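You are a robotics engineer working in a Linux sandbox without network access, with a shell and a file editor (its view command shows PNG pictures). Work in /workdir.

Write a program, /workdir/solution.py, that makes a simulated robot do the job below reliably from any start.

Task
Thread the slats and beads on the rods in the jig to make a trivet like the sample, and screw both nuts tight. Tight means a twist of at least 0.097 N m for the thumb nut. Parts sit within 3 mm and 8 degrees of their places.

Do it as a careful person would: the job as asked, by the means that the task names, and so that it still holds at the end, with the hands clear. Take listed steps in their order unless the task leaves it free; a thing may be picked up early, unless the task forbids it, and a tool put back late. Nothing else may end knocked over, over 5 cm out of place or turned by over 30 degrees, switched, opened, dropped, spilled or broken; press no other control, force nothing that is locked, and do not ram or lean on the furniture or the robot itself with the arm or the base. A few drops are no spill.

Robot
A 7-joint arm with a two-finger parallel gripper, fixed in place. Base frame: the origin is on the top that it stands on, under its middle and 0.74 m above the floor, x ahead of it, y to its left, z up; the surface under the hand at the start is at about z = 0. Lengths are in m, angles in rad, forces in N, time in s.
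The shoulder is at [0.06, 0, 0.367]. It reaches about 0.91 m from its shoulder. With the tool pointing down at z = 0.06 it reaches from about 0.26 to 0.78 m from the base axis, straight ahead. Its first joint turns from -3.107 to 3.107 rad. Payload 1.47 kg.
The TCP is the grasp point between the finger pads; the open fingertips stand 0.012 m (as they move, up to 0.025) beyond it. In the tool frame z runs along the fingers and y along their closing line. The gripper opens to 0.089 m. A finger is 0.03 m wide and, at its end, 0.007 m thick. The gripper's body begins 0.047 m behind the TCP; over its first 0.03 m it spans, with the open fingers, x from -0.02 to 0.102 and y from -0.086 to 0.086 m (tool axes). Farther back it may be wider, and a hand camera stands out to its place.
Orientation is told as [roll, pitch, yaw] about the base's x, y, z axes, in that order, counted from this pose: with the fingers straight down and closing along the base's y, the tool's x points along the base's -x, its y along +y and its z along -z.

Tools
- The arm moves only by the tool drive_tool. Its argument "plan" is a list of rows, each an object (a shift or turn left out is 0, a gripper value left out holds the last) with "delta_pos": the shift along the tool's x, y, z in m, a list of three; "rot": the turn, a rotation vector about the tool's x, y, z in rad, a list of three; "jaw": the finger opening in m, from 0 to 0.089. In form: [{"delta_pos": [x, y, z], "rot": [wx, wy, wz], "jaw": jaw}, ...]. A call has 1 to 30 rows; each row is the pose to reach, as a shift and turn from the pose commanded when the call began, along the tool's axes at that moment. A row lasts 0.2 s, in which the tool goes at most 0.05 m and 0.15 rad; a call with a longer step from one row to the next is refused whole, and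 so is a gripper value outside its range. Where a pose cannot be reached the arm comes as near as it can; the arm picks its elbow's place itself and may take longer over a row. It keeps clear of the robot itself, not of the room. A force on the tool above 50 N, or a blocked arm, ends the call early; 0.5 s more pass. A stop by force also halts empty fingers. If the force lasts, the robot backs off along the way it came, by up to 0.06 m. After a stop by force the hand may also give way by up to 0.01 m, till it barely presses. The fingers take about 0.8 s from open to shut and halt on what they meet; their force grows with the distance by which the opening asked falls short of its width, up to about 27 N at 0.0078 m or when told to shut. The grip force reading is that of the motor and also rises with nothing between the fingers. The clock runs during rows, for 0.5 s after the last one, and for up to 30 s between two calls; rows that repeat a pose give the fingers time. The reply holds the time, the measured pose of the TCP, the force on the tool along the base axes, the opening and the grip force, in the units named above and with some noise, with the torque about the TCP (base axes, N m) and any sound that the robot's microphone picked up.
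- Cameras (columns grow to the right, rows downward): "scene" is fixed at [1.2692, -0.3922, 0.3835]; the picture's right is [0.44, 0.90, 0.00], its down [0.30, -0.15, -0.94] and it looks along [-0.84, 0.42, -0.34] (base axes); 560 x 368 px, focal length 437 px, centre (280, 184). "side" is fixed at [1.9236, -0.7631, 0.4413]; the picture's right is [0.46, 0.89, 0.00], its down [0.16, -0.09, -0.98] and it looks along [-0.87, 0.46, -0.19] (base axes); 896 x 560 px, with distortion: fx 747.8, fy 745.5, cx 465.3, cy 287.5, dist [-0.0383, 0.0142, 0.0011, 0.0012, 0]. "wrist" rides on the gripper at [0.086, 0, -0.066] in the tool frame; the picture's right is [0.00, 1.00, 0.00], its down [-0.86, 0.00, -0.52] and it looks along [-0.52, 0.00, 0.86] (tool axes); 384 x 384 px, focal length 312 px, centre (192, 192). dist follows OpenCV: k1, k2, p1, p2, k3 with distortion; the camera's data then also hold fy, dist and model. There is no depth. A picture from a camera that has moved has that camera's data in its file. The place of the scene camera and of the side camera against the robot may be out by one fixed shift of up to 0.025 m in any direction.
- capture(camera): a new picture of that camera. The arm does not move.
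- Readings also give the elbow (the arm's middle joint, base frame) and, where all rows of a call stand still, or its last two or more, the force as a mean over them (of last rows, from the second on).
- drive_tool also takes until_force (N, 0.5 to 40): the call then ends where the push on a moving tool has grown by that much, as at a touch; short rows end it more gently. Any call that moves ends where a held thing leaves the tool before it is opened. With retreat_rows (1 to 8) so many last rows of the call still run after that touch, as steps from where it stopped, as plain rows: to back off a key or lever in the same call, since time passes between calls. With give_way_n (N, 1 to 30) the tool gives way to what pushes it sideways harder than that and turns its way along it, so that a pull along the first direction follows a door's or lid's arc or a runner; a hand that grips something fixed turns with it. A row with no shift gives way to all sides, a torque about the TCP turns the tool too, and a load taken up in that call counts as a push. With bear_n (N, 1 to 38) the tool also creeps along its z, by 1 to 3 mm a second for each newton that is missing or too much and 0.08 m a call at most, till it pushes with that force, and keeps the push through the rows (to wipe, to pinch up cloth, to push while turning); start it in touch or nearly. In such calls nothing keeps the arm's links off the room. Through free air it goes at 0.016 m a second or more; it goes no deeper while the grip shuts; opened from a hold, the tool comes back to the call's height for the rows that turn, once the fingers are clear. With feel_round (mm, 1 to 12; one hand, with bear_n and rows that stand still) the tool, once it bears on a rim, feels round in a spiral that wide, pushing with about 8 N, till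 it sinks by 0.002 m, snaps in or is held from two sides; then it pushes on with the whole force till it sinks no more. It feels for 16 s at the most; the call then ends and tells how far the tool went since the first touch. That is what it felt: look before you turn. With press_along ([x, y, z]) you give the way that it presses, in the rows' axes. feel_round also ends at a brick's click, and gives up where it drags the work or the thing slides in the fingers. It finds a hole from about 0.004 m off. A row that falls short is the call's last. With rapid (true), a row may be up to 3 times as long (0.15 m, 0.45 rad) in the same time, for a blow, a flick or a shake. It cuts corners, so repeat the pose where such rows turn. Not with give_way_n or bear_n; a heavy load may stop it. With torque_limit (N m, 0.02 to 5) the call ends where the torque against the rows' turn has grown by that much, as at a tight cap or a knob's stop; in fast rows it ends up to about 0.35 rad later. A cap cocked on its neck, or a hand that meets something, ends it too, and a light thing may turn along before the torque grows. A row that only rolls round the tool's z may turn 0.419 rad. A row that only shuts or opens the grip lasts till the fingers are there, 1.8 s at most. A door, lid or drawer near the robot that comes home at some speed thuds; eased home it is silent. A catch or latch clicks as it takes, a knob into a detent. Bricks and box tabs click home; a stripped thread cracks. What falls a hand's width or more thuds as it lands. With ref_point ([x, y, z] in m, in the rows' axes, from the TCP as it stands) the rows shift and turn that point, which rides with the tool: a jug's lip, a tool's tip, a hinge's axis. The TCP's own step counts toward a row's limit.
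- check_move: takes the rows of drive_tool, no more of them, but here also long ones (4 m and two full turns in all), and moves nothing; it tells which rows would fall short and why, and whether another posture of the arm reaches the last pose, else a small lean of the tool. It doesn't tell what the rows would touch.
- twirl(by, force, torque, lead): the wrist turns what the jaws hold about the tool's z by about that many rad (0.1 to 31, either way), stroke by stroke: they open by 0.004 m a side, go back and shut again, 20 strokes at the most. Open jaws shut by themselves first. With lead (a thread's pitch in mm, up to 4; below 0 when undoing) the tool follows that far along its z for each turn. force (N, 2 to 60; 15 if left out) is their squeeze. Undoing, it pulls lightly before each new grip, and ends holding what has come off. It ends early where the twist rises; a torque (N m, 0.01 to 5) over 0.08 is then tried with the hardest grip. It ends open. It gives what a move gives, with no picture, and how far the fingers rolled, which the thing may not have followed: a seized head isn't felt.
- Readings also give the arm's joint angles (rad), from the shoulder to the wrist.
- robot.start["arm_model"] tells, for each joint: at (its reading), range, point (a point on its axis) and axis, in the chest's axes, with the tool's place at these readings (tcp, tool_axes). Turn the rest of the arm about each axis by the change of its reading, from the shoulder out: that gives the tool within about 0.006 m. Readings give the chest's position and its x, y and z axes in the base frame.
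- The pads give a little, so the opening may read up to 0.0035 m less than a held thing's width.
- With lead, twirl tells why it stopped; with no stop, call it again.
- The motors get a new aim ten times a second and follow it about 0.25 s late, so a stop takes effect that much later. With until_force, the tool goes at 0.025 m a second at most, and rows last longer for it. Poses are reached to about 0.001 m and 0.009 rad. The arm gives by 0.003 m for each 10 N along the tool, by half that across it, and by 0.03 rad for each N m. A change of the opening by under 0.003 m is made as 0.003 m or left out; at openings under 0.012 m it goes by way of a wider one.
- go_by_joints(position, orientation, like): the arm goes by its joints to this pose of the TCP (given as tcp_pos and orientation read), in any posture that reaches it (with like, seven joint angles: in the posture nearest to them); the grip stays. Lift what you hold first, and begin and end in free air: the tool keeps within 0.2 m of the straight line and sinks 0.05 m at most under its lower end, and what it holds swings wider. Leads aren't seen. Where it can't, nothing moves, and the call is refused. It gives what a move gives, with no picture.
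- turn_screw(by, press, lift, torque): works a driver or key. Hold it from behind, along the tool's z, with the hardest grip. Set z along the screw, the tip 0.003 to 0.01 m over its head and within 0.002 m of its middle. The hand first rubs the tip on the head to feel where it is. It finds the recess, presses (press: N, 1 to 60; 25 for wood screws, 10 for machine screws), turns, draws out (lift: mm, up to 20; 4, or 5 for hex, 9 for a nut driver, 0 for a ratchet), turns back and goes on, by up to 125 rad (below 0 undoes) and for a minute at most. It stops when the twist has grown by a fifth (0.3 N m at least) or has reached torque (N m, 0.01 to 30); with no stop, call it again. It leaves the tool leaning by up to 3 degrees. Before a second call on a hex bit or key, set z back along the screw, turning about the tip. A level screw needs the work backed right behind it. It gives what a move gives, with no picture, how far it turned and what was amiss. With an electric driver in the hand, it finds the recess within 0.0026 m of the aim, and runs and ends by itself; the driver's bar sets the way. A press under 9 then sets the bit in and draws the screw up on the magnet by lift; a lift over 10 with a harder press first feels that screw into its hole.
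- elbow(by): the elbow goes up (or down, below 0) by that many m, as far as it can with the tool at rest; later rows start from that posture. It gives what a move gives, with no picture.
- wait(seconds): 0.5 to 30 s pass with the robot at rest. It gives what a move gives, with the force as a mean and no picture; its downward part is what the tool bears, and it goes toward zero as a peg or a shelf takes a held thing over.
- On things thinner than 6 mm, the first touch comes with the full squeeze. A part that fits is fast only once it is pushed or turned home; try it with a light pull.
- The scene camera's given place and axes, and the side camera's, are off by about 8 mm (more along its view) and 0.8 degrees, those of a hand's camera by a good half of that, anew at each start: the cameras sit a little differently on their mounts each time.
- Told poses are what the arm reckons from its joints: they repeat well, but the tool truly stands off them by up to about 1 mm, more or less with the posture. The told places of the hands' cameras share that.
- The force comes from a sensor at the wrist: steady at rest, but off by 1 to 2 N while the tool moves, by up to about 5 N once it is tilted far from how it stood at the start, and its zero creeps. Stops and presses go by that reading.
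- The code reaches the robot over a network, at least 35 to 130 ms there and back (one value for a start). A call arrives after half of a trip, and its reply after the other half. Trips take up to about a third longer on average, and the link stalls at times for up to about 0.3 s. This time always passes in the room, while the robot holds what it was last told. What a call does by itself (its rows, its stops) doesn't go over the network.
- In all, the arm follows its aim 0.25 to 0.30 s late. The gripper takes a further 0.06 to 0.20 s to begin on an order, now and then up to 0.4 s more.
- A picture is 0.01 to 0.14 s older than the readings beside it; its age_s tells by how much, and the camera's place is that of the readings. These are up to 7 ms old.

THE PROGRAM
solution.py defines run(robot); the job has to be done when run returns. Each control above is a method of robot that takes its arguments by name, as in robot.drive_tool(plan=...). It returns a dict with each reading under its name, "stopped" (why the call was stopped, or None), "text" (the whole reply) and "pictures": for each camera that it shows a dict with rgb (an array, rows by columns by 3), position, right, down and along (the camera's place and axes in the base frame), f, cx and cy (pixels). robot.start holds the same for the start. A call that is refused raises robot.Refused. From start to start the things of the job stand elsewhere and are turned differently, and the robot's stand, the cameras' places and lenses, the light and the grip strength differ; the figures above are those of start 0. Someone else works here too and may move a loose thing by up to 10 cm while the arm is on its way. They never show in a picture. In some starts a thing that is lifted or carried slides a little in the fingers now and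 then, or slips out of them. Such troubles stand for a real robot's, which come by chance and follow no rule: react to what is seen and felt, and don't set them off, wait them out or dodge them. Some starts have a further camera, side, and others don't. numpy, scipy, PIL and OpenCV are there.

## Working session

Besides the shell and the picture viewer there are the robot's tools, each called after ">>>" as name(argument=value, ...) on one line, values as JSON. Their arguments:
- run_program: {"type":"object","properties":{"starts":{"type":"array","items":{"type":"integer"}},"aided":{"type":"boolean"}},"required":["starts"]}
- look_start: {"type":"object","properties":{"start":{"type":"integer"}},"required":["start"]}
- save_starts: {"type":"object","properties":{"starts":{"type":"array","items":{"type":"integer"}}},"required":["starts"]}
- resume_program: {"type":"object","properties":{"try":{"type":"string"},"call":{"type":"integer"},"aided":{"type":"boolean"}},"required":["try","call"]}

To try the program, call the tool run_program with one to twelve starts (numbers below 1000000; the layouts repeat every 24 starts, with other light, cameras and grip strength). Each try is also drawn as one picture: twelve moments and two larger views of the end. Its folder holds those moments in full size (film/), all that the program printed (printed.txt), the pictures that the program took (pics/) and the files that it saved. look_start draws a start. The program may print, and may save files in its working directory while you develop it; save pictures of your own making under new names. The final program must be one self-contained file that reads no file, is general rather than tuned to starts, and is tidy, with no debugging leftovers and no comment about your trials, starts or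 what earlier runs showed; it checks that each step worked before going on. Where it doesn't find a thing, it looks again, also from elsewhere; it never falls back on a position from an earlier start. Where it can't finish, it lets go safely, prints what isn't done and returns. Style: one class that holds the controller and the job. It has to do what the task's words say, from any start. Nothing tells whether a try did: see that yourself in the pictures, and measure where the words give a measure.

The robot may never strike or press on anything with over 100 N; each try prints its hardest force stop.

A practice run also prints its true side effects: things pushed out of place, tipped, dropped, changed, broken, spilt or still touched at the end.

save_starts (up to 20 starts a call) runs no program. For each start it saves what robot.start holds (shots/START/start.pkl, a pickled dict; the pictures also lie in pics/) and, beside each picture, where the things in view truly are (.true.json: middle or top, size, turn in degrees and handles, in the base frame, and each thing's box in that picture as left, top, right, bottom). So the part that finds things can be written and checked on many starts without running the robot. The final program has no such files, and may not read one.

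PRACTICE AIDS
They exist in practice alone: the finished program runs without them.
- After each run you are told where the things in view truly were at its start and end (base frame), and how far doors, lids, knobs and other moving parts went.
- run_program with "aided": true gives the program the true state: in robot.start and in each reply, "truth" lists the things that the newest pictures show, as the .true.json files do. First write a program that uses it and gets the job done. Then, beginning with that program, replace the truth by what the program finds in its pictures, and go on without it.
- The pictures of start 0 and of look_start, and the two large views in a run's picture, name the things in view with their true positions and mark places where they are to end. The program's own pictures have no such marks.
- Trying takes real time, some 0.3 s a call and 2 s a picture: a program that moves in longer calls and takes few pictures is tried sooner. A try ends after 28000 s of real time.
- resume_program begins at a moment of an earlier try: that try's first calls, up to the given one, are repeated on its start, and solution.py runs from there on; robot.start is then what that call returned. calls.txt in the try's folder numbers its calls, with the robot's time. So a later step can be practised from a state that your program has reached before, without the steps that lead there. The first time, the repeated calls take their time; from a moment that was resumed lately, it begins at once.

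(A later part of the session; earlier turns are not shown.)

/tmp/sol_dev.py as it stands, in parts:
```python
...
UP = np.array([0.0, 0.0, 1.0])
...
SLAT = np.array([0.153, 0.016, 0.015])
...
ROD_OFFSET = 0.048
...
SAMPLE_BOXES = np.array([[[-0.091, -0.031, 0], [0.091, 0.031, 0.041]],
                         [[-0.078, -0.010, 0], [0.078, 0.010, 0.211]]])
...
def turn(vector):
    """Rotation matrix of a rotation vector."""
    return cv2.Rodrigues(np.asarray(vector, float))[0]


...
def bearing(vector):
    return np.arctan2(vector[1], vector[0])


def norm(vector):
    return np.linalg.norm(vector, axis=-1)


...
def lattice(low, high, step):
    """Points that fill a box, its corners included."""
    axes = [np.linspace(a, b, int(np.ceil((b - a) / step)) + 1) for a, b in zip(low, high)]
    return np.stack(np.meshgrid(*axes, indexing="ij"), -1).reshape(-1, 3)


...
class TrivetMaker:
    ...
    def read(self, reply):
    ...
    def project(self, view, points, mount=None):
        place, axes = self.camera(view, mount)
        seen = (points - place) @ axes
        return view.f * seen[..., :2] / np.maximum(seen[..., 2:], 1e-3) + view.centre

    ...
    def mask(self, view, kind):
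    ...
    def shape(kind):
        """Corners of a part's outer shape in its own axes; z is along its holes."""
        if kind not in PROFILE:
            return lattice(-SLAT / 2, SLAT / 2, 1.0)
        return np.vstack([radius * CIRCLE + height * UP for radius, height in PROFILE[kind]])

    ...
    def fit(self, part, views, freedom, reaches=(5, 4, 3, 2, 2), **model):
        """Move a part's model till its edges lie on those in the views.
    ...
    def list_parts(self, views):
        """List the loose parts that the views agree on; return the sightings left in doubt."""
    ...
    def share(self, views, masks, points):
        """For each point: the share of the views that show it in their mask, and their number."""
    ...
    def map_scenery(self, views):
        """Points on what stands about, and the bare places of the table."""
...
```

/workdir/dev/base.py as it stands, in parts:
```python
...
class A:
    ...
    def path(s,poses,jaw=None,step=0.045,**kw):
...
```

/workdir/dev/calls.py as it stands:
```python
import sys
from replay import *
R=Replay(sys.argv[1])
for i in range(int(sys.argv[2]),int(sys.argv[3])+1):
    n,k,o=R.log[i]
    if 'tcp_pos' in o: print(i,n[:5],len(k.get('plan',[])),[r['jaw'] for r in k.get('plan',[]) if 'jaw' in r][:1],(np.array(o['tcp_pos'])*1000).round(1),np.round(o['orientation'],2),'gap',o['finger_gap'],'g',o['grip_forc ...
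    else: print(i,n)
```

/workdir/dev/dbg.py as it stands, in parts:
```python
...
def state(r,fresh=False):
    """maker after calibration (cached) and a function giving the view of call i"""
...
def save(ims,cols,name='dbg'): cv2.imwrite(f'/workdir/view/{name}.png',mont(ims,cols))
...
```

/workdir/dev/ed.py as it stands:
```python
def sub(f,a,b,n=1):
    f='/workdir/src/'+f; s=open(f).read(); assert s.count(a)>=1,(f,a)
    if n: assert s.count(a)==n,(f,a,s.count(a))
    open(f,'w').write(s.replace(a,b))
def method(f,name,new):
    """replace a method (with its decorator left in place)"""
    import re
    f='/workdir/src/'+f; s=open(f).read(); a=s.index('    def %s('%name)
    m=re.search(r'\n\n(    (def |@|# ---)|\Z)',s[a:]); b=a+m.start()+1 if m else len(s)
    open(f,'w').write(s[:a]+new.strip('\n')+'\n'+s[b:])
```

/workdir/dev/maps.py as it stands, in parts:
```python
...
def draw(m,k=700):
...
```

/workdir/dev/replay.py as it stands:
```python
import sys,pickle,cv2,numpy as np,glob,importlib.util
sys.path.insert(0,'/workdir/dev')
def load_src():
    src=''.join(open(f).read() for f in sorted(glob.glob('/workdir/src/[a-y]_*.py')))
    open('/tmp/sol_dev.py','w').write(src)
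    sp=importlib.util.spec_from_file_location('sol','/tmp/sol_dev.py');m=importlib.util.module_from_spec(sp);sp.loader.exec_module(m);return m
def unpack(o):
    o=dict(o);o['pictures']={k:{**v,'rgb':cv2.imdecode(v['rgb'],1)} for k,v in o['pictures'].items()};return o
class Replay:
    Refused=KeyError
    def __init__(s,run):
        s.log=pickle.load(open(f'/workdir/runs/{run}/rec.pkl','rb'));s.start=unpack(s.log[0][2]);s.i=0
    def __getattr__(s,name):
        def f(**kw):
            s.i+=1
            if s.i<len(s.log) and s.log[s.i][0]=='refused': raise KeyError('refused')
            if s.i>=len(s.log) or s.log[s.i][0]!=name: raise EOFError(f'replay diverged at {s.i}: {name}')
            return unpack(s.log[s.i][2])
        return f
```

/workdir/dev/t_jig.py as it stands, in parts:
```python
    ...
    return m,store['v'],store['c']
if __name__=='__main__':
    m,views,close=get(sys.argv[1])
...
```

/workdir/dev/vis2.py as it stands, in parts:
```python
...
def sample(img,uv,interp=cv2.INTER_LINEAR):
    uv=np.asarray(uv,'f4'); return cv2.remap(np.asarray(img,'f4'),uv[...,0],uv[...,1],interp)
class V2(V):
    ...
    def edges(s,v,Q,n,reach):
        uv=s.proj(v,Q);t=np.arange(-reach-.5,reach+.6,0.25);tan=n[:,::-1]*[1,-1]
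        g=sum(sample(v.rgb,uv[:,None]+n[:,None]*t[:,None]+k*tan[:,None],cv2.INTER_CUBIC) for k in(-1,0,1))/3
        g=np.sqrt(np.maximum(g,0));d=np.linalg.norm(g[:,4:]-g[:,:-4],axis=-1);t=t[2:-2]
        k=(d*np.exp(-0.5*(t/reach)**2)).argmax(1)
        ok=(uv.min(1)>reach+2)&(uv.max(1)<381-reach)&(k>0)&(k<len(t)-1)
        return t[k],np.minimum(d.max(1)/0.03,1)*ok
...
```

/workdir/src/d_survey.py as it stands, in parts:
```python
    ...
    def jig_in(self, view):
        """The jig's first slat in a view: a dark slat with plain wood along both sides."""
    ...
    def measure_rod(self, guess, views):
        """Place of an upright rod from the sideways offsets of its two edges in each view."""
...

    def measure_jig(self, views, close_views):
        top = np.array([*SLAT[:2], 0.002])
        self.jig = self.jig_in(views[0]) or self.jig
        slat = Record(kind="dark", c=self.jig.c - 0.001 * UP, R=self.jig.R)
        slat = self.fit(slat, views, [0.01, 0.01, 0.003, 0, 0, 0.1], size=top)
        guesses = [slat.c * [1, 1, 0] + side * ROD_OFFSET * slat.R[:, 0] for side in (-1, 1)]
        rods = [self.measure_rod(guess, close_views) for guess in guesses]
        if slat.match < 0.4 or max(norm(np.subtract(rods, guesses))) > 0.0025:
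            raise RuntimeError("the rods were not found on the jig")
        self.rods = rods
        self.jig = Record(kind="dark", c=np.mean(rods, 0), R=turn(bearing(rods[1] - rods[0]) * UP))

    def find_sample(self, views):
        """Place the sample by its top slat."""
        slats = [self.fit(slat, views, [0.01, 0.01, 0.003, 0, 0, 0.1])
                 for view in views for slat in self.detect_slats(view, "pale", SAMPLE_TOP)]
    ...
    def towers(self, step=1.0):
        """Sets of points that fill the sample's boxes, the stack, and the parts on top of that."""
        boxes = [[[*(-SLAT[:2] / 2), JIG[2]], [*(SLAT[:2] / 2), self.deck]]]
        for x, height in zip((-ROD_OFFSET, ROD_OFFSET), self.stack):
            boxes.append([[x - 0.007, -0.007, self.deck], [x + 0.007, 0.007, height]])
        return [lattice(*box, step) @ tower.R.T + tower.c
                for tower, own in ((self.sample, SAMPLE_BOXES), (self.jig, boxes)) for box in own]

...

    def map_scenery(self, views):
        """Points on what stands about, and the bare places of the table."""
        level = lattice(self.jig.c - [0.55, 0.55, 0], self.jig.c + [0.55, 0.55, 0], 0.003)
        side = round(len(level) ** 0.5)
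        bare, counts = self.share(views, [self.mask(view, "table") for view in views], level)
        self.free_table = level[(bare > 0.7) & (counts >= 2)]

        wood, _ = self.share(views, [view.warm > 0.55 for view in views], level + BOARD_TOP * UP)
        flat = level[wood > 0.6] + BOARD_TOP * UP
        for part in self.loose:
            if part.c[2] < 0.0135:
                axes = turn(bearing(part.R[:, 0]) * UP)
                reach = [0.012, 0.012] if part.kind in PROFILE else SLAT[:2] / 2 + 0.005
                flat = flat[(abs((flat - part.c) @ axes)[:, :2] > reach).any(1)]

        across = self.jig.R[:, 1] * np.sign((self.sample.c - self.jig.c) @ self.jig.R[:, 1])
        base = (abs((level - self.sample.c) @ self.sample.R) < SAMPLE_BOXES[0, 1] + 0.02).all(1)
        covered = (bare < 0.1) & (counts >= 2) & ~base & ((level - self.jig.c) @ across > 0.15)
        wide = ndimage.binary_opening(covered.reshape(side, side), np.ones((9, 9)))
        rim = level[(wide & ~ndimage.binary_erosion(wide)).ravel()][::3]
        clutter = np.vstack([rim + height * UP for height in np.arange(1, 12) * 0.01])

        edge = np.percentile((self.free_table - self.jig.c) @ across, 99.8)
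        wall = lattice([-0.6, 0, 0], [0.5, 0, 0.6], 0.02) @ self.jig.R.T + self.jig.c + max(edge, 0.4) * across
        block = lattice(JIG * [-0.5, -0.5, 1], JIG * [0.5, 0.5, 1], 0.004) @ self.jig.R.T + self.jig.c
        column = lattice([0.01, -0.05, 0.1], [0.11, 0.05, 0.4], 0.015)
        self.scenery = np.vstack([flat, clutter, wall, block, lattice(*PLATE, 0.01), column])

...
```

View /workdir/view/dbg.png

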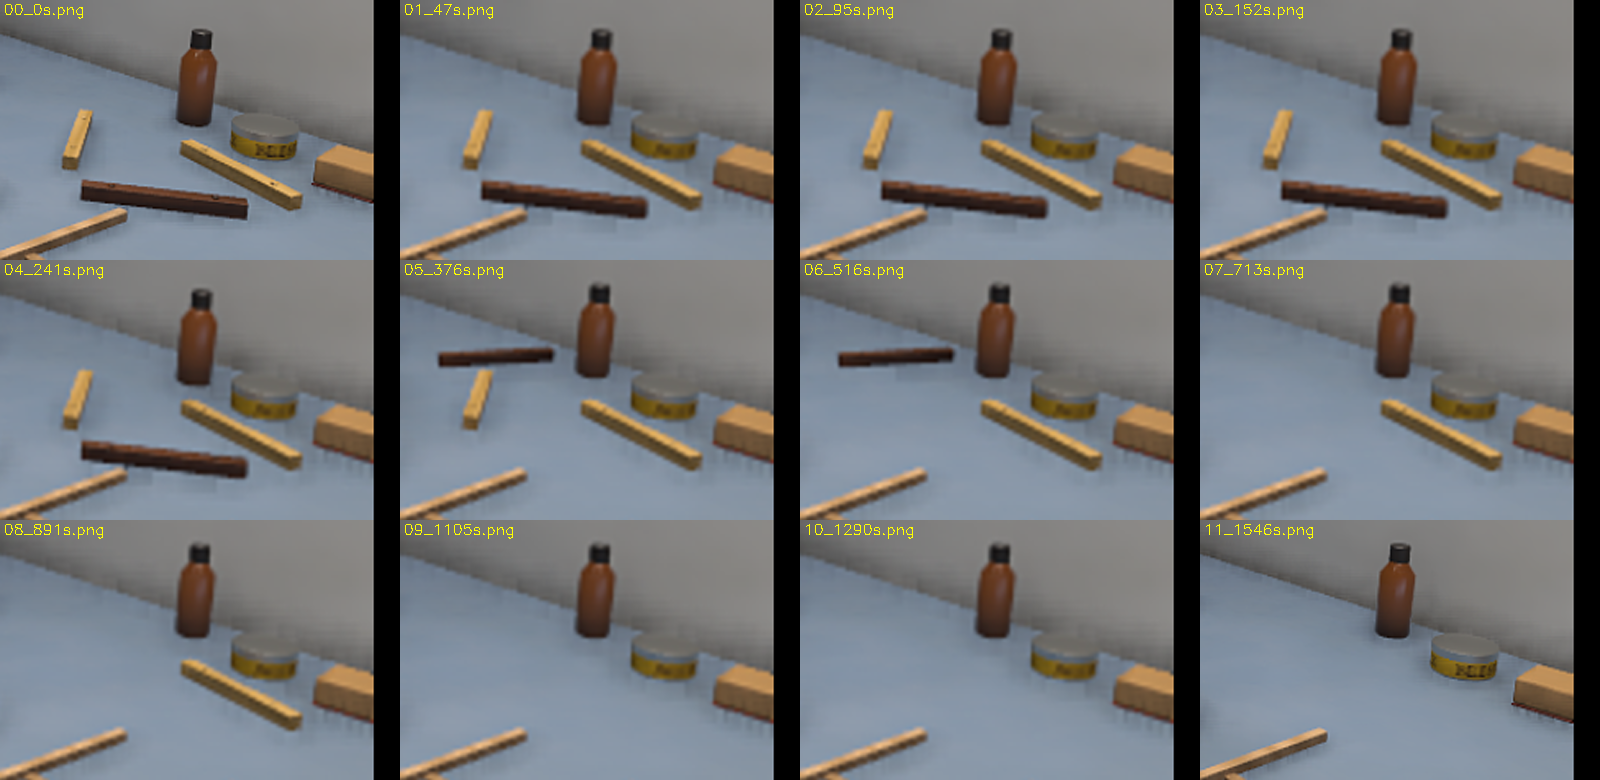

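```bash
cd /workdir; sed -n '/#1[5-9][0-9] /p;/#2[0-9][0-9] /p' runs/021_start40/notes.txt | cut -c1-200 | head -40; cd dev; cat t_low.py | head -40
```

```text
 #151 seen_seated(bead, [392.1 361.1   0. ], 0.0541) -> True  
#151 add(bead, [0]) -> None  
  #151 grip_for(bead[597.5 322.    6.3] y0 t0 m0.89 h0.75 v6) -> pose[597. 322.  28.] tilt 0 gap 28 cost 0.0 room 20.0 sq True  
  #160 measure(bead[597.2 322.    6.3] y0 t0 m0.83 h1.56 v6, [3]) -> True TRUE black bead [597. 321.   6.] y-78 t0 
  #160 grip_for(bead[597.2 322.    6.3] y0 t0 m0.83 h1.56 v6) -> pose[597. 322.  28.] tilt 0 gap 28 cost 0.0 room 20.0 sq True  
 #164 pick(bead[597.2 322.    6.3] y0 t0 m0.83 h1.56 v6) -> True gap 13.7 held bead[-0.5  0.  22.2] y-45 t0 m0.83 h1.56 v6 
  #166 check_held() -> True bead[ 0.   0.  22.2] y145 t0 m0.88 h1.56 v6 
 #172 start_on_rods([459.5 429.6   0. ], 0.0050) -> True  
 #178 seen_seated(bead, [459.5 429.6   0. ], 0.0541) -> True  
#178 add(bead, [1]) -> None  
  #178 grip_for(dark[457.3 649.3   7.5] y85 t0 m0.78 h1.11 v5) -> pose[457. 651.  29.] tilt 14 gap 30 cost 4.4 room 20.0 sq False  
  #188 measure(dark[457.6 649.9   7.5] y85 t0 m0.79 h1.29 v5, [3]) -> True TRUE dark slat [457. 649.   8.] y-95 t0 
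  #188 grip_for(dark[457.6 649.9   7.5] y85 t0 m0.79 h1.29 v5) -> pose[458. 652.  29.] tilt 14 gap 30 cost 4.4 room 20.0 sq False  
 #192 pick(dark[457.6 649.9   7.5] y85 t0 m0.79 h1.29 v5) -> True gap 16.0 held dark[-6.5  0.  21. ] y0 t14 m0.79 h1.29 v5 
    #195 drive stopped at [160.4 601.6  29.3] aim [159.53 601.26  23.4 ] F [-0.8  0.1  0.3] stopped in row 18: the force on the tool changed by as much as was asked; the commanded po
 #197 put_down() -> None  
  #197 grip_for(dark[695.8 455.7   7.5] y124 t0 m0.75 h0.93 v4) -> pose[689. 451.  32.] tilt 18 gap 28 cost 19.8 room 4.2 sq False  
  #207 measure(dark[696.3 455.8   7.5] y124 t0 m0.76 h1.94 v4, [3]) -> True TRUE dark slat [696. 455.   8.] y-56 t0 
  #207 grip_for(dark[696.3 455.8   7.5] y124 t0 m0.76 h1.94 v4) -> pose[699. 436.  32.] tilt 18 gap 34 cost 19.3 room 4.1 sq False  
  #217 measure(dark[696.5 455.6   7.5] y124 t0 m0.77 h1.69 v4, [3]) -> True TRUE dark slat [696. 455.   8.] y-56 t0 
  #217 grip_for(dark[696.5 455.6   7.5] y124 t0 m0.77 h1.69 v4) -> pose[700. 436.  32.] tilt 18 gap 34 cost 18.9 room 4.4 sq False  
 #221 pick(dark[696.5 455.6   7.5] y124 t0 m0.77 h1.69 v4) -> True gap 17.1 held dark[17.9  0.  26.4] y0 t0 m0.77 h1.69 v4 
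    #223 drive stopped at [282.7 499.8  34.8] aim [282.13 498.64  27.86] F [-0.2 -0.2  0.2] stopped in row 17: the force on the tool changed by as much as was asked; the commanded po
 #225 put_down() -> None  
  #225 grip_for(dark[300.5 501.1   7.9] y4 t0 m0.77 h1.69 v0) -> pose[301. 501.  29.] tilt 0 gap 30 cost 0.5 room 20.0 sq True  
  #235 measure(dark[301.1 499.6   7.5] y4 t0 m0.77 h1.39 v0, [3]) -> True TRUE dark slat [301. 499.   8.] y-176 t0 
  #235 grip_for(dark[301.1 499.6   7.5] y4 t0 m0.77 h1.39 v0) -> pose[301. 500.  28.] tilt 0 gap 30 cost 0.5 room 20.0 sq True  
 #239 pick(dark[301.1 499.6   7.5] y4 t0 m0.77 h1.39 v0) -> True gap 16.0 held dark[-0.   0.  20.4] y0 t0 m0.77 h1.39 v0 
  #241 check_held() -> True dark[-0.1  0.  21.1] y0 t0 m0.75 h1.39 v0 
 #244 start_on_rods([425.8 395.3   0. ], 0.0050) -> True  
 #250 seen_seated(dark, [425.8 395.3   0. ], 0.0667) -> True  
#250 add(dark, [0, 1]) -> None  
  #250 grip_for(bead[203.7 392.5   6.3] y0 t0 m0.92 h0.98 v10) -> pose[204. 392.  28.] tilt 0 gap 28 cost 0.0 room 9.5 sq True  
  #257 measure(bead[203.4 392.8   6.3] y0 t0 m0.81 h1.50 v10, [namespace(p=array([0.24109282, 0.378899) -> True TRUE black bead [203. 392.   6.] y-155 t0 
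  #257 grip_for(bead[203.4 392.8   6.3] y0 t0 m0.81 h1.50 v10) -> pose[203. 393.  28.] tilt 0 gap 28 cost 0.0 room 9.5 sq True  
 #261 pick(bead[203.4 392.8   6.3] y0 t0 m0.81 h1.50 v10) -> True gap 14.3 held bead[-0.   0.  21.6] y-0 t0 m0.81 h1.50 v10 
  #263 check_held() -> True bead[ 0.4  0.  21.6] y79 t0 m0.90 h1.50 v10 
    #265 INJECT tip bead [392.3 360.9 208.2]
    #272 drive stopped at [391.6 360.9 199.7] aim [392.1  360.89 196.79] F [-0.1 -0.2  0.2] stopped in row 6: the force on the tool changed by as much as was asked; the commanded pos
 #273 start_on_rods([392.1 361.1   0. ], 0.0050) -> False  
from dbg import *
import time,os
for run in sys.argv[1:]:
    m,view=state(run)
    f=f'/tmp/stock_{run}.pkl'
    if os.path.exists(f) and not os.environ.get('F'): m.loose,m.scenery,m.free_table=pickle.load(open(f,'rb'))
    else:
        vs=[view(i) for i in m.caps[:17]]; m.list_parts(vs); m.map_scenery(vs)
        pickle.dump((m.loose,m.scenery,m.free_table),open(f,'wb'))
    m.deck=0.109; m.stack=[0.1216,0.109]; all_=list(m.loose)
    print('==',run)
    for n,p in enumerate(all_):
        m.loose=all_; m.held=None; g=m.grip_for(p)
        if not g: print('none'); continue
        m.loose=[o for o in all_ if o is not p]
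        m.held=m.taken(g.part,g.p,g.R); m.held.square=g.square; m.aim=(g.p,g.R); m.p,m.R=g.p,g.R; m.gap=0.015
        t=time.process_time()
        if g.square and p.upright:
            place=m.rods[n%2] if p.kind in PROFILE else m.jig.c
            q,R=m.over_rods(place); q=q+0.02*UP+np.copysign(0.1,(m.p-place)@m.jig.R[:,1])*m.jig.R[:,1]; what='jig'
        else:
            lean,_=m.lean_for_setting_down(); s=m.best_pose(m.clear_spots(lean),m.obstacles()); q,R=s.p+0.03*s.exit_way,s.R; what='put'
        w=m.low_way(q,R)
        print('%-4s'%p.kind,(p.c[:2]*1000).round(),what,'slant' if g.exit_way[2]<1 else '','%.1fs'%(time.process_time()-t),''.join(str(int(round((a[2]+m.underside(b)-LOW)/0.0307))) for a,b in w))
```

```bash
cd /workdir/dev; python3 calls.py 021_start40 190 197; cat > /tmp/t3.py <<'E'
import sys; sys.path.insert(0,'/workdir/dev')
from dbg import *
run='021_start40'
m,view=state(run)
vs=[view(i) for i in m.caps[:17]]; m.list_parts(vs); m.map_scenery(vs)
for p in m.loose: p.seen=9
im=draw(m,900)
k=900;n=int(1.1*k)
def px(P):
    q=(np.atleast_2d(P)-m.jig.c)@m.jig.R
    return np.c_[n/2-q[:,1]*k,n/2-q[:,0]*k].round().astype(int).clip(0,n-1)
T=[t for l in m.log for t in (l[2].get('truth') or [])]
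print({t['name'] for t in T})
for i in (193,194):
    o=m.log[i-1][2]; m.read(o); 
    for row in m.log[i][1]['plan']:
        p=m.p+m.R@row['delta_pos']; R=m.R@turn(row['rot']); print(i,p*1000,np.degrees(bearing(R[:,0])))
        cv2.line(im,tuple(px(p-0.076*R[:,0])[0]),tuple(px(p+0.076*R[:,0])[0]),(0,0,0),1)
cv2.imwrite('/workdir/view/dbg.png',im)
save([v.rgb[...,::-1] for v in vs[:12]],4,'dbg2')
E
python3 /tmp/t3.py
```

```text
190 drive 1 [] [457.8 646.9  49.1] [ 0.    0.24 -1.65] gap 0.0297 g 0.0 F [-0.6, -0.2, -0.3] [0.03, -0.1, -0.02] t 256.0 None
191 drive 5 [] [457.8 651.1  28.8] [ 0.    0.24 -1.65] gap 0.0297 g 0.0 F [-0.5, -0.5, -0.5] [0.06, -0.09, -0.01] t 257.7 None
192 drive 2 [0] [457.7 651.2  29.4] [ 0.    0.24 -1.65] gap 0.016 g 28.3 F [-0.4, -0.2, -0.5] [0.08, -0.08, -0.01] t 259.1 None
193 drive 4 [] [456.3 629.6 120.5] [ 0.    0.24 -1.65] gap 0.016 g 27.7 F [-0.7, -0.5, -0.8] [0.08, -0.11, -0.02] t 261.8 None
194 drive 21 [] [160.2 601.6  59.8] [ 0.    0.24 -1.21] gap 0.016 g 27.9 F [-0.4, 0.2, -0.3] [-0.03, -0.07, 0.01] t 266.8 None
195 drive 18 [] [160.4 601.6  29.3] [ 0.    0.24 -1.21] gap 0.016 g 28.3 F [-0.8, 0.1, 0.3] [-0.03, -0.12, -0.02] t 270.9 stopped in row 18: the force o
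196 drive 2 [0.0205] [159.5 601.6  29.5] [ 0.    0.24 -1.21] gap 0.0199 g 0.1 F [-0.4, 0.4, 0.0] [-0.08, -0.06, -0.01] t 272.2 None
197 drive 12 [] [161.4 596.9  51.1] [ 0.    0.24 -1.21] gap 0.0199 g 0.1 F [-0.6, 0.0, -0.5] [0.0, -0.11, -0.03] t 275.2 None
{'dark slat', 'pale slat', 'black bead', 'thumb nut'}
193 [457.05 643.86  59.63] 85.40466802390108
193 [456.4  636.52  89.87] 85.40466802390108
193 [455.74 629.19 120.1 ] 85.40466802390108
193 [455.74 629.19 120.1 ] 85.40466802390108
194 [456.33 629.56  97.74] 85.40477879257
194 [456.36 629.52  74.98] 85.40488958617172
194 [437.83 634.96  75.14] 86.99628603354174
194 [419.21 639.48  75.29] 88.56693379867086
194 [400.56 643.09  75.42] 90.11815760766169
194 [381.91 645.78  75.52] 91.65131461133858
194 [363.32 647.56  75.61] 93.16778890059888
194 [344.83 648.42  75.67] 94.66898585247189
194 [326.48 648.38  75.71] 96.15632634670203
194 [308.31 647.45  75.72] 97.63124089570036
194 [290.37 645.63  75.7 ] 99.09516373358865
194 [272.7  642.94  75.65] 100.5495269126636
194 [255.35 639.4   75.57] 101.99575445781866
194 [238.35 635.01  75.46] 103.43525663116418
194 [221.74 629.8   75.32] 104.86942436017968
194 [205.56 623.8   75.14] 106.29962388314375
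194 [189.85 617.01  74.93] 107.72719166524328
194 [174.64 609.47  74.68] 109.1534296376383
194 [159.97 601.2   74.39] 110.57960080982325
194 [159.97 601.22  59.38] 110.58036504168341
194 [159.97 601.22  59.38] 110.58036504168341
```

View /workdir/view/dbg.png

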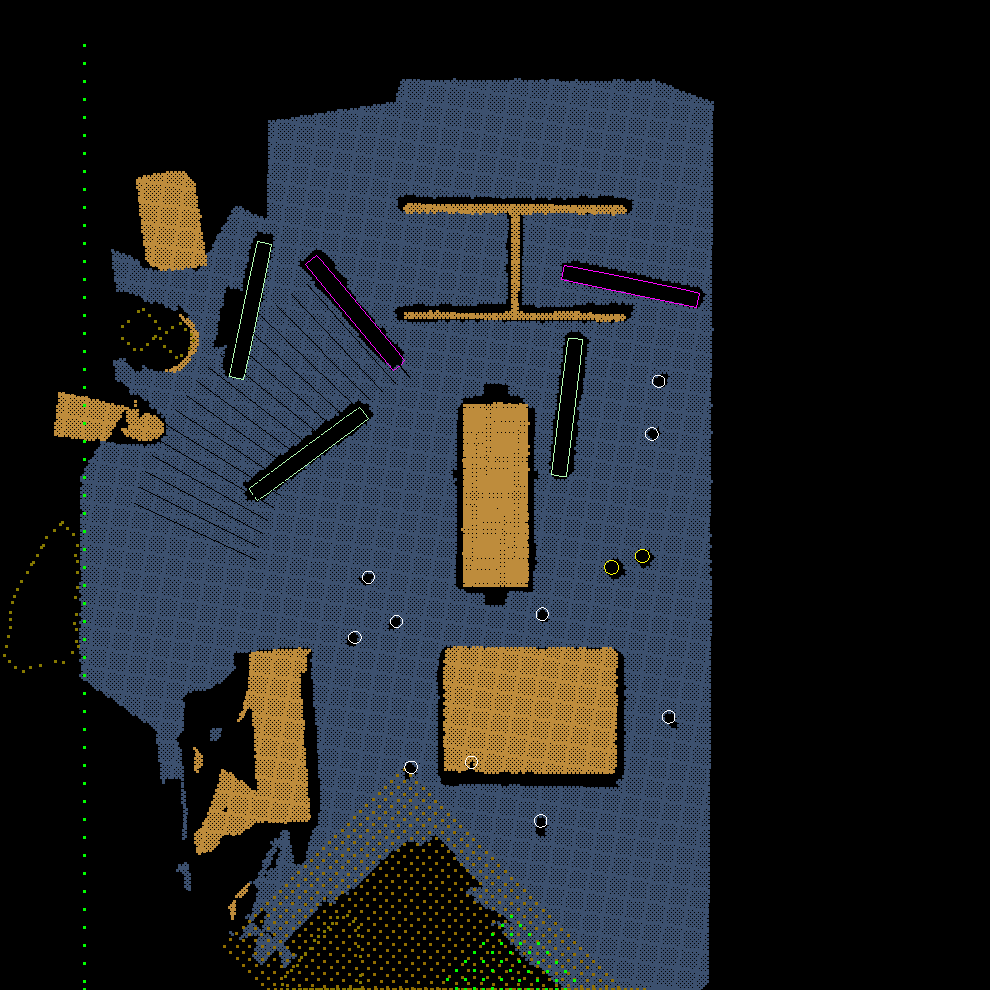

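View /workdir/view/dbg2.png

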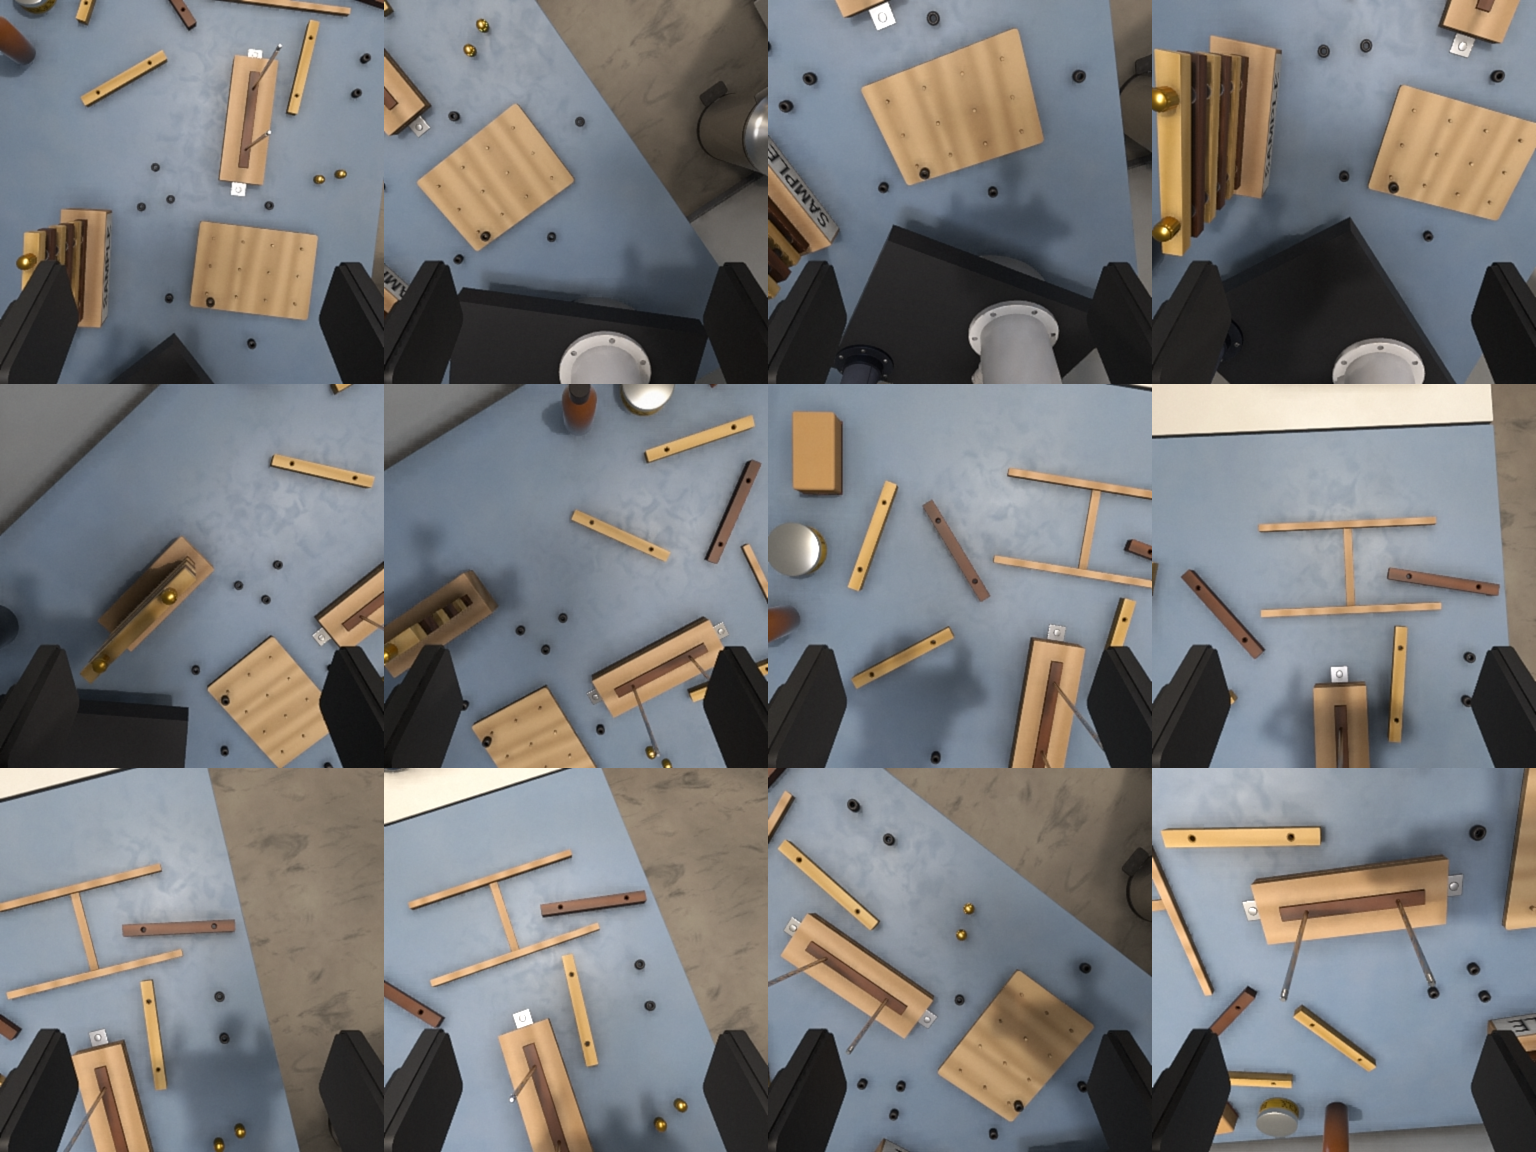

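```bash
cd /workdir/dev; python3 - <<'E'
from ed import *
method('d_survey.py','measure_jig','''
    def measure_jig(self, views, close_views):
        """Place the rods: roughly by the first slat, then by their own edges."""
        rough = self.jig_in(views[0]) or self.jig
        starts = [Record(kind="dark", c=rough.c - 0.001 * UP + x * rough.R[:, 0], R=rough.R)
                  for x in np.arange(-4, 5) * 0.007]
        slat = max((self.fit(start, views, [0.01, 0.01, 0.003, 0, 0, 0.1], size=np.r_[SLAT[:2], 0.002])
                    for start in starts), key=lambda slat: slat.support)
        guesses = [slat.c * [1, 1, 0] + side * ROD_OFFSET * slat.R[:, 0] for side in (-1, 1)]
        rods = [self.measure_rod(guess, close_views) for guess in guesses]
        if slat.match < 0.4 or max(norm(np.subtract(rods, guesses))) > 0.0025:
            raise RuntimeError("the rods were not found on the jig")
        self.rods = rods
        self.jig = Record(kind="dark", c=np.mean(rods, 0), R=turn(bearing(rods[1] - rods[0]) * UP))
''')
E
cat > t_cl.py <<'E'
import sys
from dbg import *
def stock(run):
    m,view=state(run)
    vs=[view(i) for i in m.caps[:17]]
    f=f'/tmp/loose_{run}.pkl'
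    if os.path.exists(f): m.loose=pickle.load(open(f,'rb'))
    else:
        m.list_parts(vs)
        for p in m.loose: p.views=[]
        pickle.dump(m.loose,open(f,'wb'))
    return m,vs
if __name__=='__main__':
  for run in sys.argv[1:]:
    try: stock(run); print(run,'ok',flush=True)
    except Exception as e: print(run,'ERR',repr(e))
E
(python3 t_cl.py $(head -12 /tmp/rl) > /tmp/o1 &) ; python3 t_cl.py $(tail -12 /tmp/rl) > /tmp/o2; sleep 20; cat /tmp/o1 /tmp/o2
```

```text
019_start17 ok
019_start21 ok
019_start23 ok
019_start24 ok
019_start26 ok
019_start30 ok
019_start32 ok
019_start34 ok
019_start40 ok
019_start42 ok
019_start43 ok
019_start46 ok
020_start25 ok
020_start44 ok
021_start26 ok
021_start27 ok
021_start29 ok
021_start31 ok
021_start36 ok
021_start37 ok
021_start38 ok
021_start39 ok
021_start40 ok
021_start46 ok
```

```bash
cd /workdir/dev; cat > /tmp/t4.py <<'E'
import sys; sys.path.insert(0,'/workdir/dev')
from t_cl import *
ims=[]
for run in sys.argv[1:]:
    m,vs=stock(run); m.map_scenery(vs)
    across=m.jig.R[:,1]*np.sign((m.sample.c-m.jig.c)@m.jig.R[:,1])
    xs=np.arange(0.5,-0.45,-0.003); ys=np.arange(0.6,0.05,-0.003)
    P=m.jig.c+xs[None,:,None]*m.jig.R[:,0]+ys[:,None,None]*across
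    bare,cnt=m.share(vs,[m.mask(v,'table') for v in vs],P.reshape(-1,3))
    im=np.zeros((len(ys)*len(xs),3),np.uint8); im[:]=(bare[:,None]*200+40); im[cnt==0]=(80,0,0); im[cnt==1]=im[cnt==1]*[1,.7,.7]
    im=im.reshape(len(ys),len(xs),3)
    for q in m.scenery[abs(m.scenery[:,2]-0.11)<1e-6]:
        r,c=int((0.6-(q-m.jig.c)@across)/0.003),int((0.5-(q-m.jig.c)@m.jig.R[:,0])/0.003)
        if 0<=r<len(ys) and 0<=c<len(xs): im[r,c]=(0,0,255)
    im=cv2.resize(im,None,fx=1.3,fy=1.3); cv2.putText(im,run[-7:]+' %+d'%np.sign(across@m.jig.R[:,1]),(3,14),0,0.5,(0,255,255),1); ims.append(im)
save(ims,4)
E
python3 /tmp/t4.py $(cat /tmp/rl)
```

```text
(no output)
```

View /workdir/view/dbg.png

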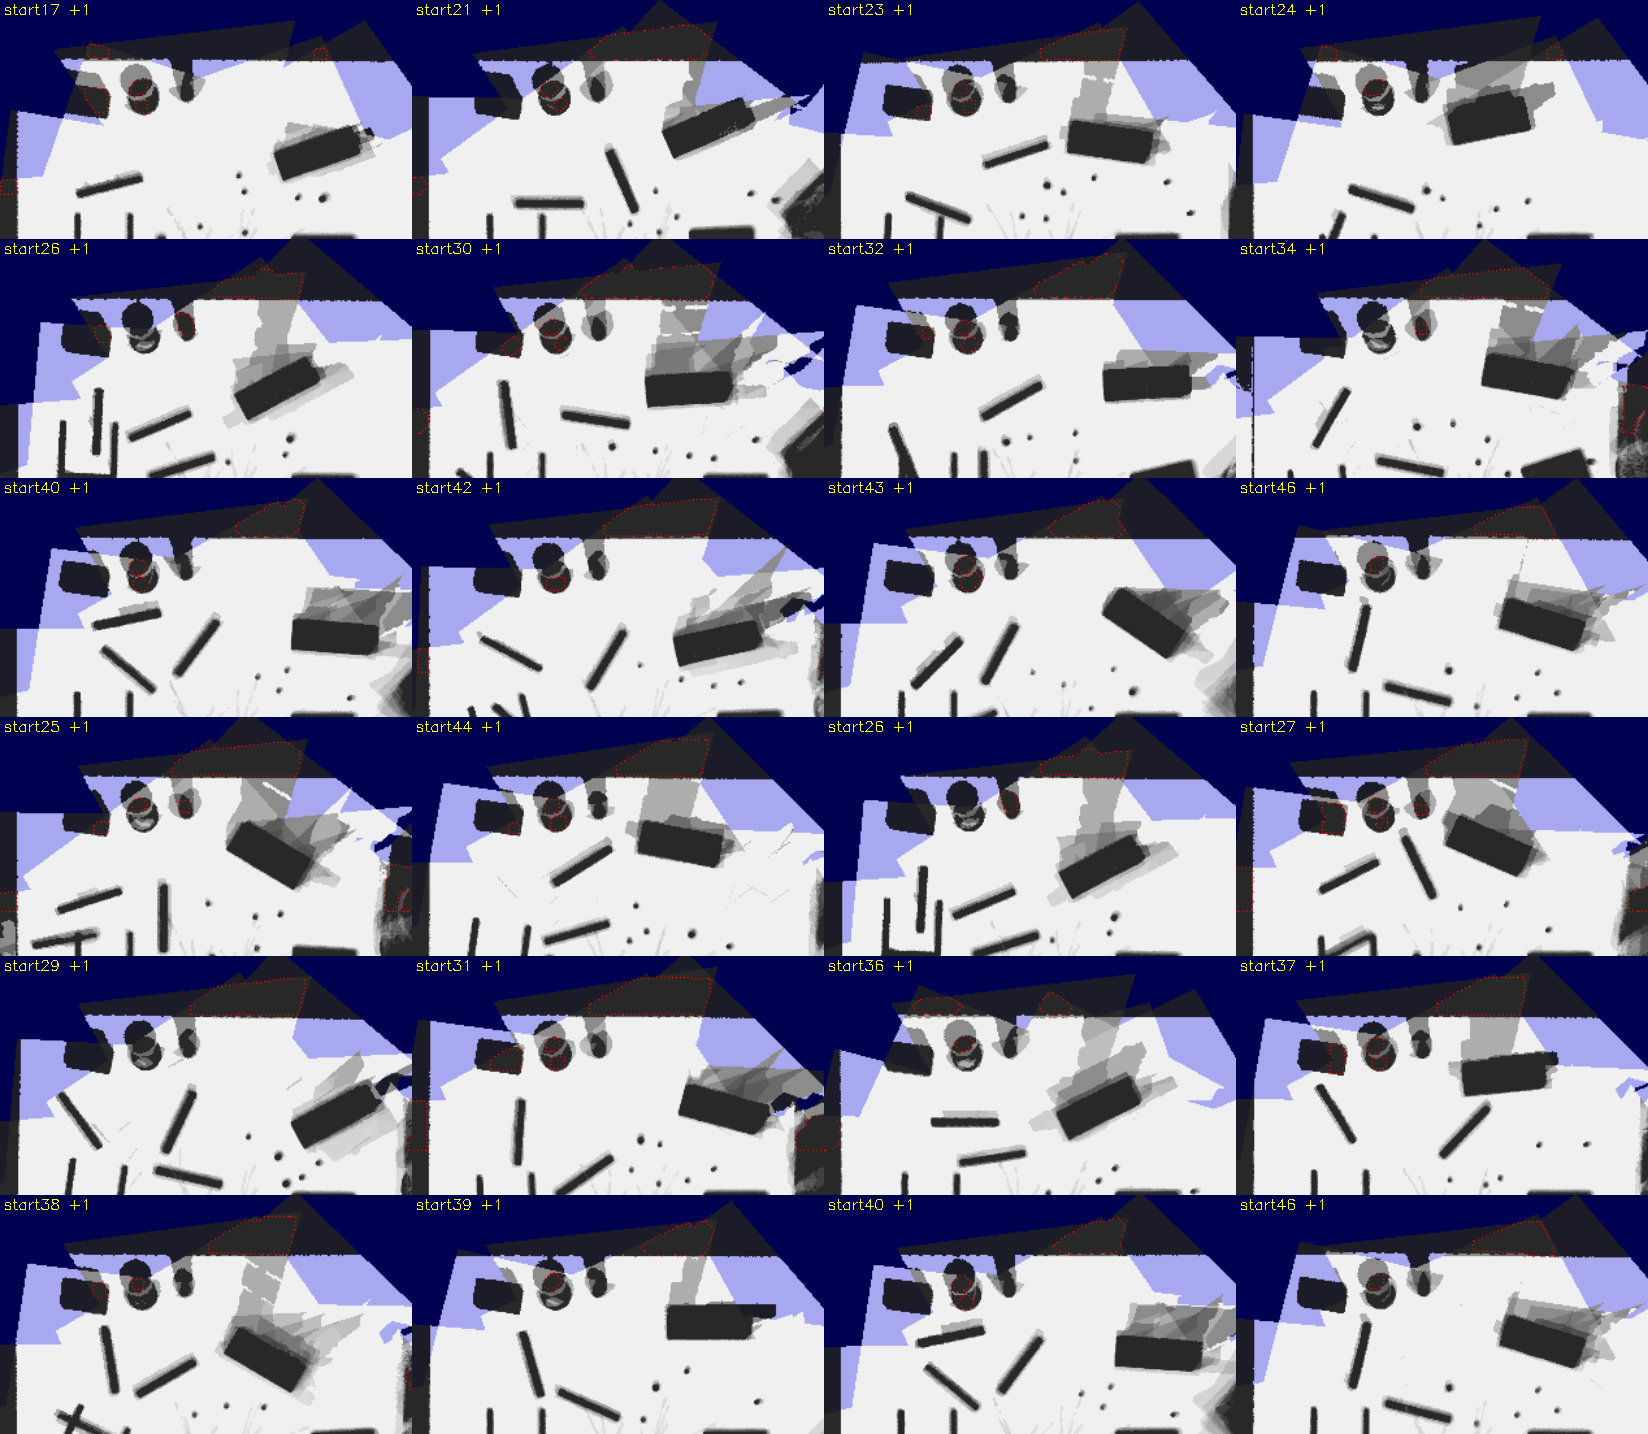

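```bash
cd /workdir/dev; python3 - <<'E'
from ed import *
sub('d_survey.py','''        base = (abs((level - self.sample.c) @ self.sample.R) < SAMPLE_BOXES[0, 1] + 0.02).all(1)
        covered = (bare < 0.1) & (counts >= 2) & ~base & ((level - self.jig.c) @ across > 0.15)
        wide = ndimage.binary_opening(covered.reshape(side, side), np.ones((9, 9)))
        rim = level[(wide & ~ndimage.binary_erosion(wide)).ravel()][::3]
        clutter = np.vstack([rim + height * UP for height in np.arange(1, 12) * 0.01])

        edge = np.percentile((self.free_table - self.jig.c) @ across, 99.8)
        wall = lattice([-0.6, 0, 0], [0.5, 0, 0.6], 0.02) @ self.jig.R.T + self.jig.c + max(edge, 0.4) * across
''','''        edge = max(0.4, np.percentile((self.free_table - self.jig.c) @ across, 99.8))
        clutter = self.clutter(views, across, edge)
        wall = lattice([-0.6, 0, 0], [0.5, 0, 0.6], 0.02) @ self.jig.R.T + self.jig.c + edge * across
''')
sub('d_survey.py','''        side = round(len(level) ** 0.5)
''','')
sub('d_survey.py','''    def map_scenery(self, views):''','''    def clutter(self, views, across, edge):
        """Points on the other things that stand toward the wall, carved out by the views."""
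        masks = [self.mask(view, "table").astype(np.uint8) for view in views]
        for (view, mask), body in product(zip(views, masks), self.towers() + list(map(self.surface, self.loose))):
            hull = cv2.convexHull(self.project(view, body).clip(-2000, 2000).round().astype(np.int32))
            cv2.fillConvexPoly(mask, hull, 1)
            cv2.polylines(mask, [hull], True, 1, 5)
        floor = (self.jig.c + np.arange(-0.15, 0.4, 0.004)[:, None, None] * self.jig.R[:, 0]
                 + np.arange(0.25, edge - 0.01, 0.004)[:, None] * across)
        standing, points = np.ones(floor.shape[:2], np.uint8), [np.zeros((0, 3))]
        for height in np.arange(13) * 0.01:
            bare, counts = self.share(views, masks, floor.reshape(-1, 3) + height * UP)
            standing &= ((bare < 0.55) & ((counts > 0) | (height > 0))).reshape(standing.shape)
            if height == 0:
                standing = cv2.morphologyEx(standing, cv2.MORPH_CLOSE, np.ones((3, 3)))
                standing = footprint = cv2.morphologyEx(standing, cv2.MORPH_OPEN, np.ones((5, 5)))
            layer = (cv2.dilate(standing, np.ones((5, 5))) & footprint) > 0
            points.append(floor[::2, ::2][layer[::2, ::2]] + (height + 0.01) * UP)
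            standing = standing.copy()
        return np.vstack(points)

    def map_scenery(self, views):''')
E
cat > /tmp/t4.py <<'E'
import sys; sys.path.insert(0,'/workdir/dev')
from t_cl import *
import time
ims=[]
for run in sys.argv[1:]:
    m,vs=stock(run); C=[]; cl=m.clutter
    m.clutter=lambda *a: (C.append(cl(*a)),C[-1])[1]
    t=time.process_time(); m.map_scenery(vs); print(run,len(C[0]),len(m.scenery),'%.1f'%(time.process_time()-t))
    across=m.jig.R[:,1]*np.sign((m.sample.c-m.jig.c)@m.jig.R[:,1])
    xs=np.arange(0.42,-0.2,-0.0015); ys=np.arange(0.5,0.2,-0.0015)
    P=m.jig.c+xs[None,:,None]*m.jig.R[:,0]+ys[:,None,None]*across
    bare,cnt=m.share(vs,[m.mask(v,'table') for v in vs],P.reshape(-1,3))
    im=np.zeros((len(ys)*len(xs),3),np.uint8); im[:]=(bare[:,None]*200+40); im[cnt==0]=(80,0,0); im[cnt==1]=im[cnt==1]*[1,.7,.7]
    im=im.reshape(len(ys),len(xs),3)
    for q in C[0]:
        r,c=int((0.5-(q-m.jig.c)@across)/0.0015),int((0.42-(q-m.jig.c)@m.jig.R[:,0])/0.0015)
        col=cv2.applyColorMap(np.uint8([[q[2]/0.13*255]]),cv2.COLORMAP_JET)[0,0]
        im[max(0,r-1):r+2,max(0,c-1):c+2]=col
    cv2.putText(im,run[-7:],(3,14),0,0.5,(0,255,255),1); ims.append(im)
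save(ims,4)
E
python3 /tmp/t4.py $(cat /tmp/rl) | tail -5
```

```text
021_start37 2774 22124 0.4
021_start38 2979 21959 0.5
021_start39 3084 22054 0.4
021_start40 3010 22184 0.5
021_start46 2589 21576 0.4
```

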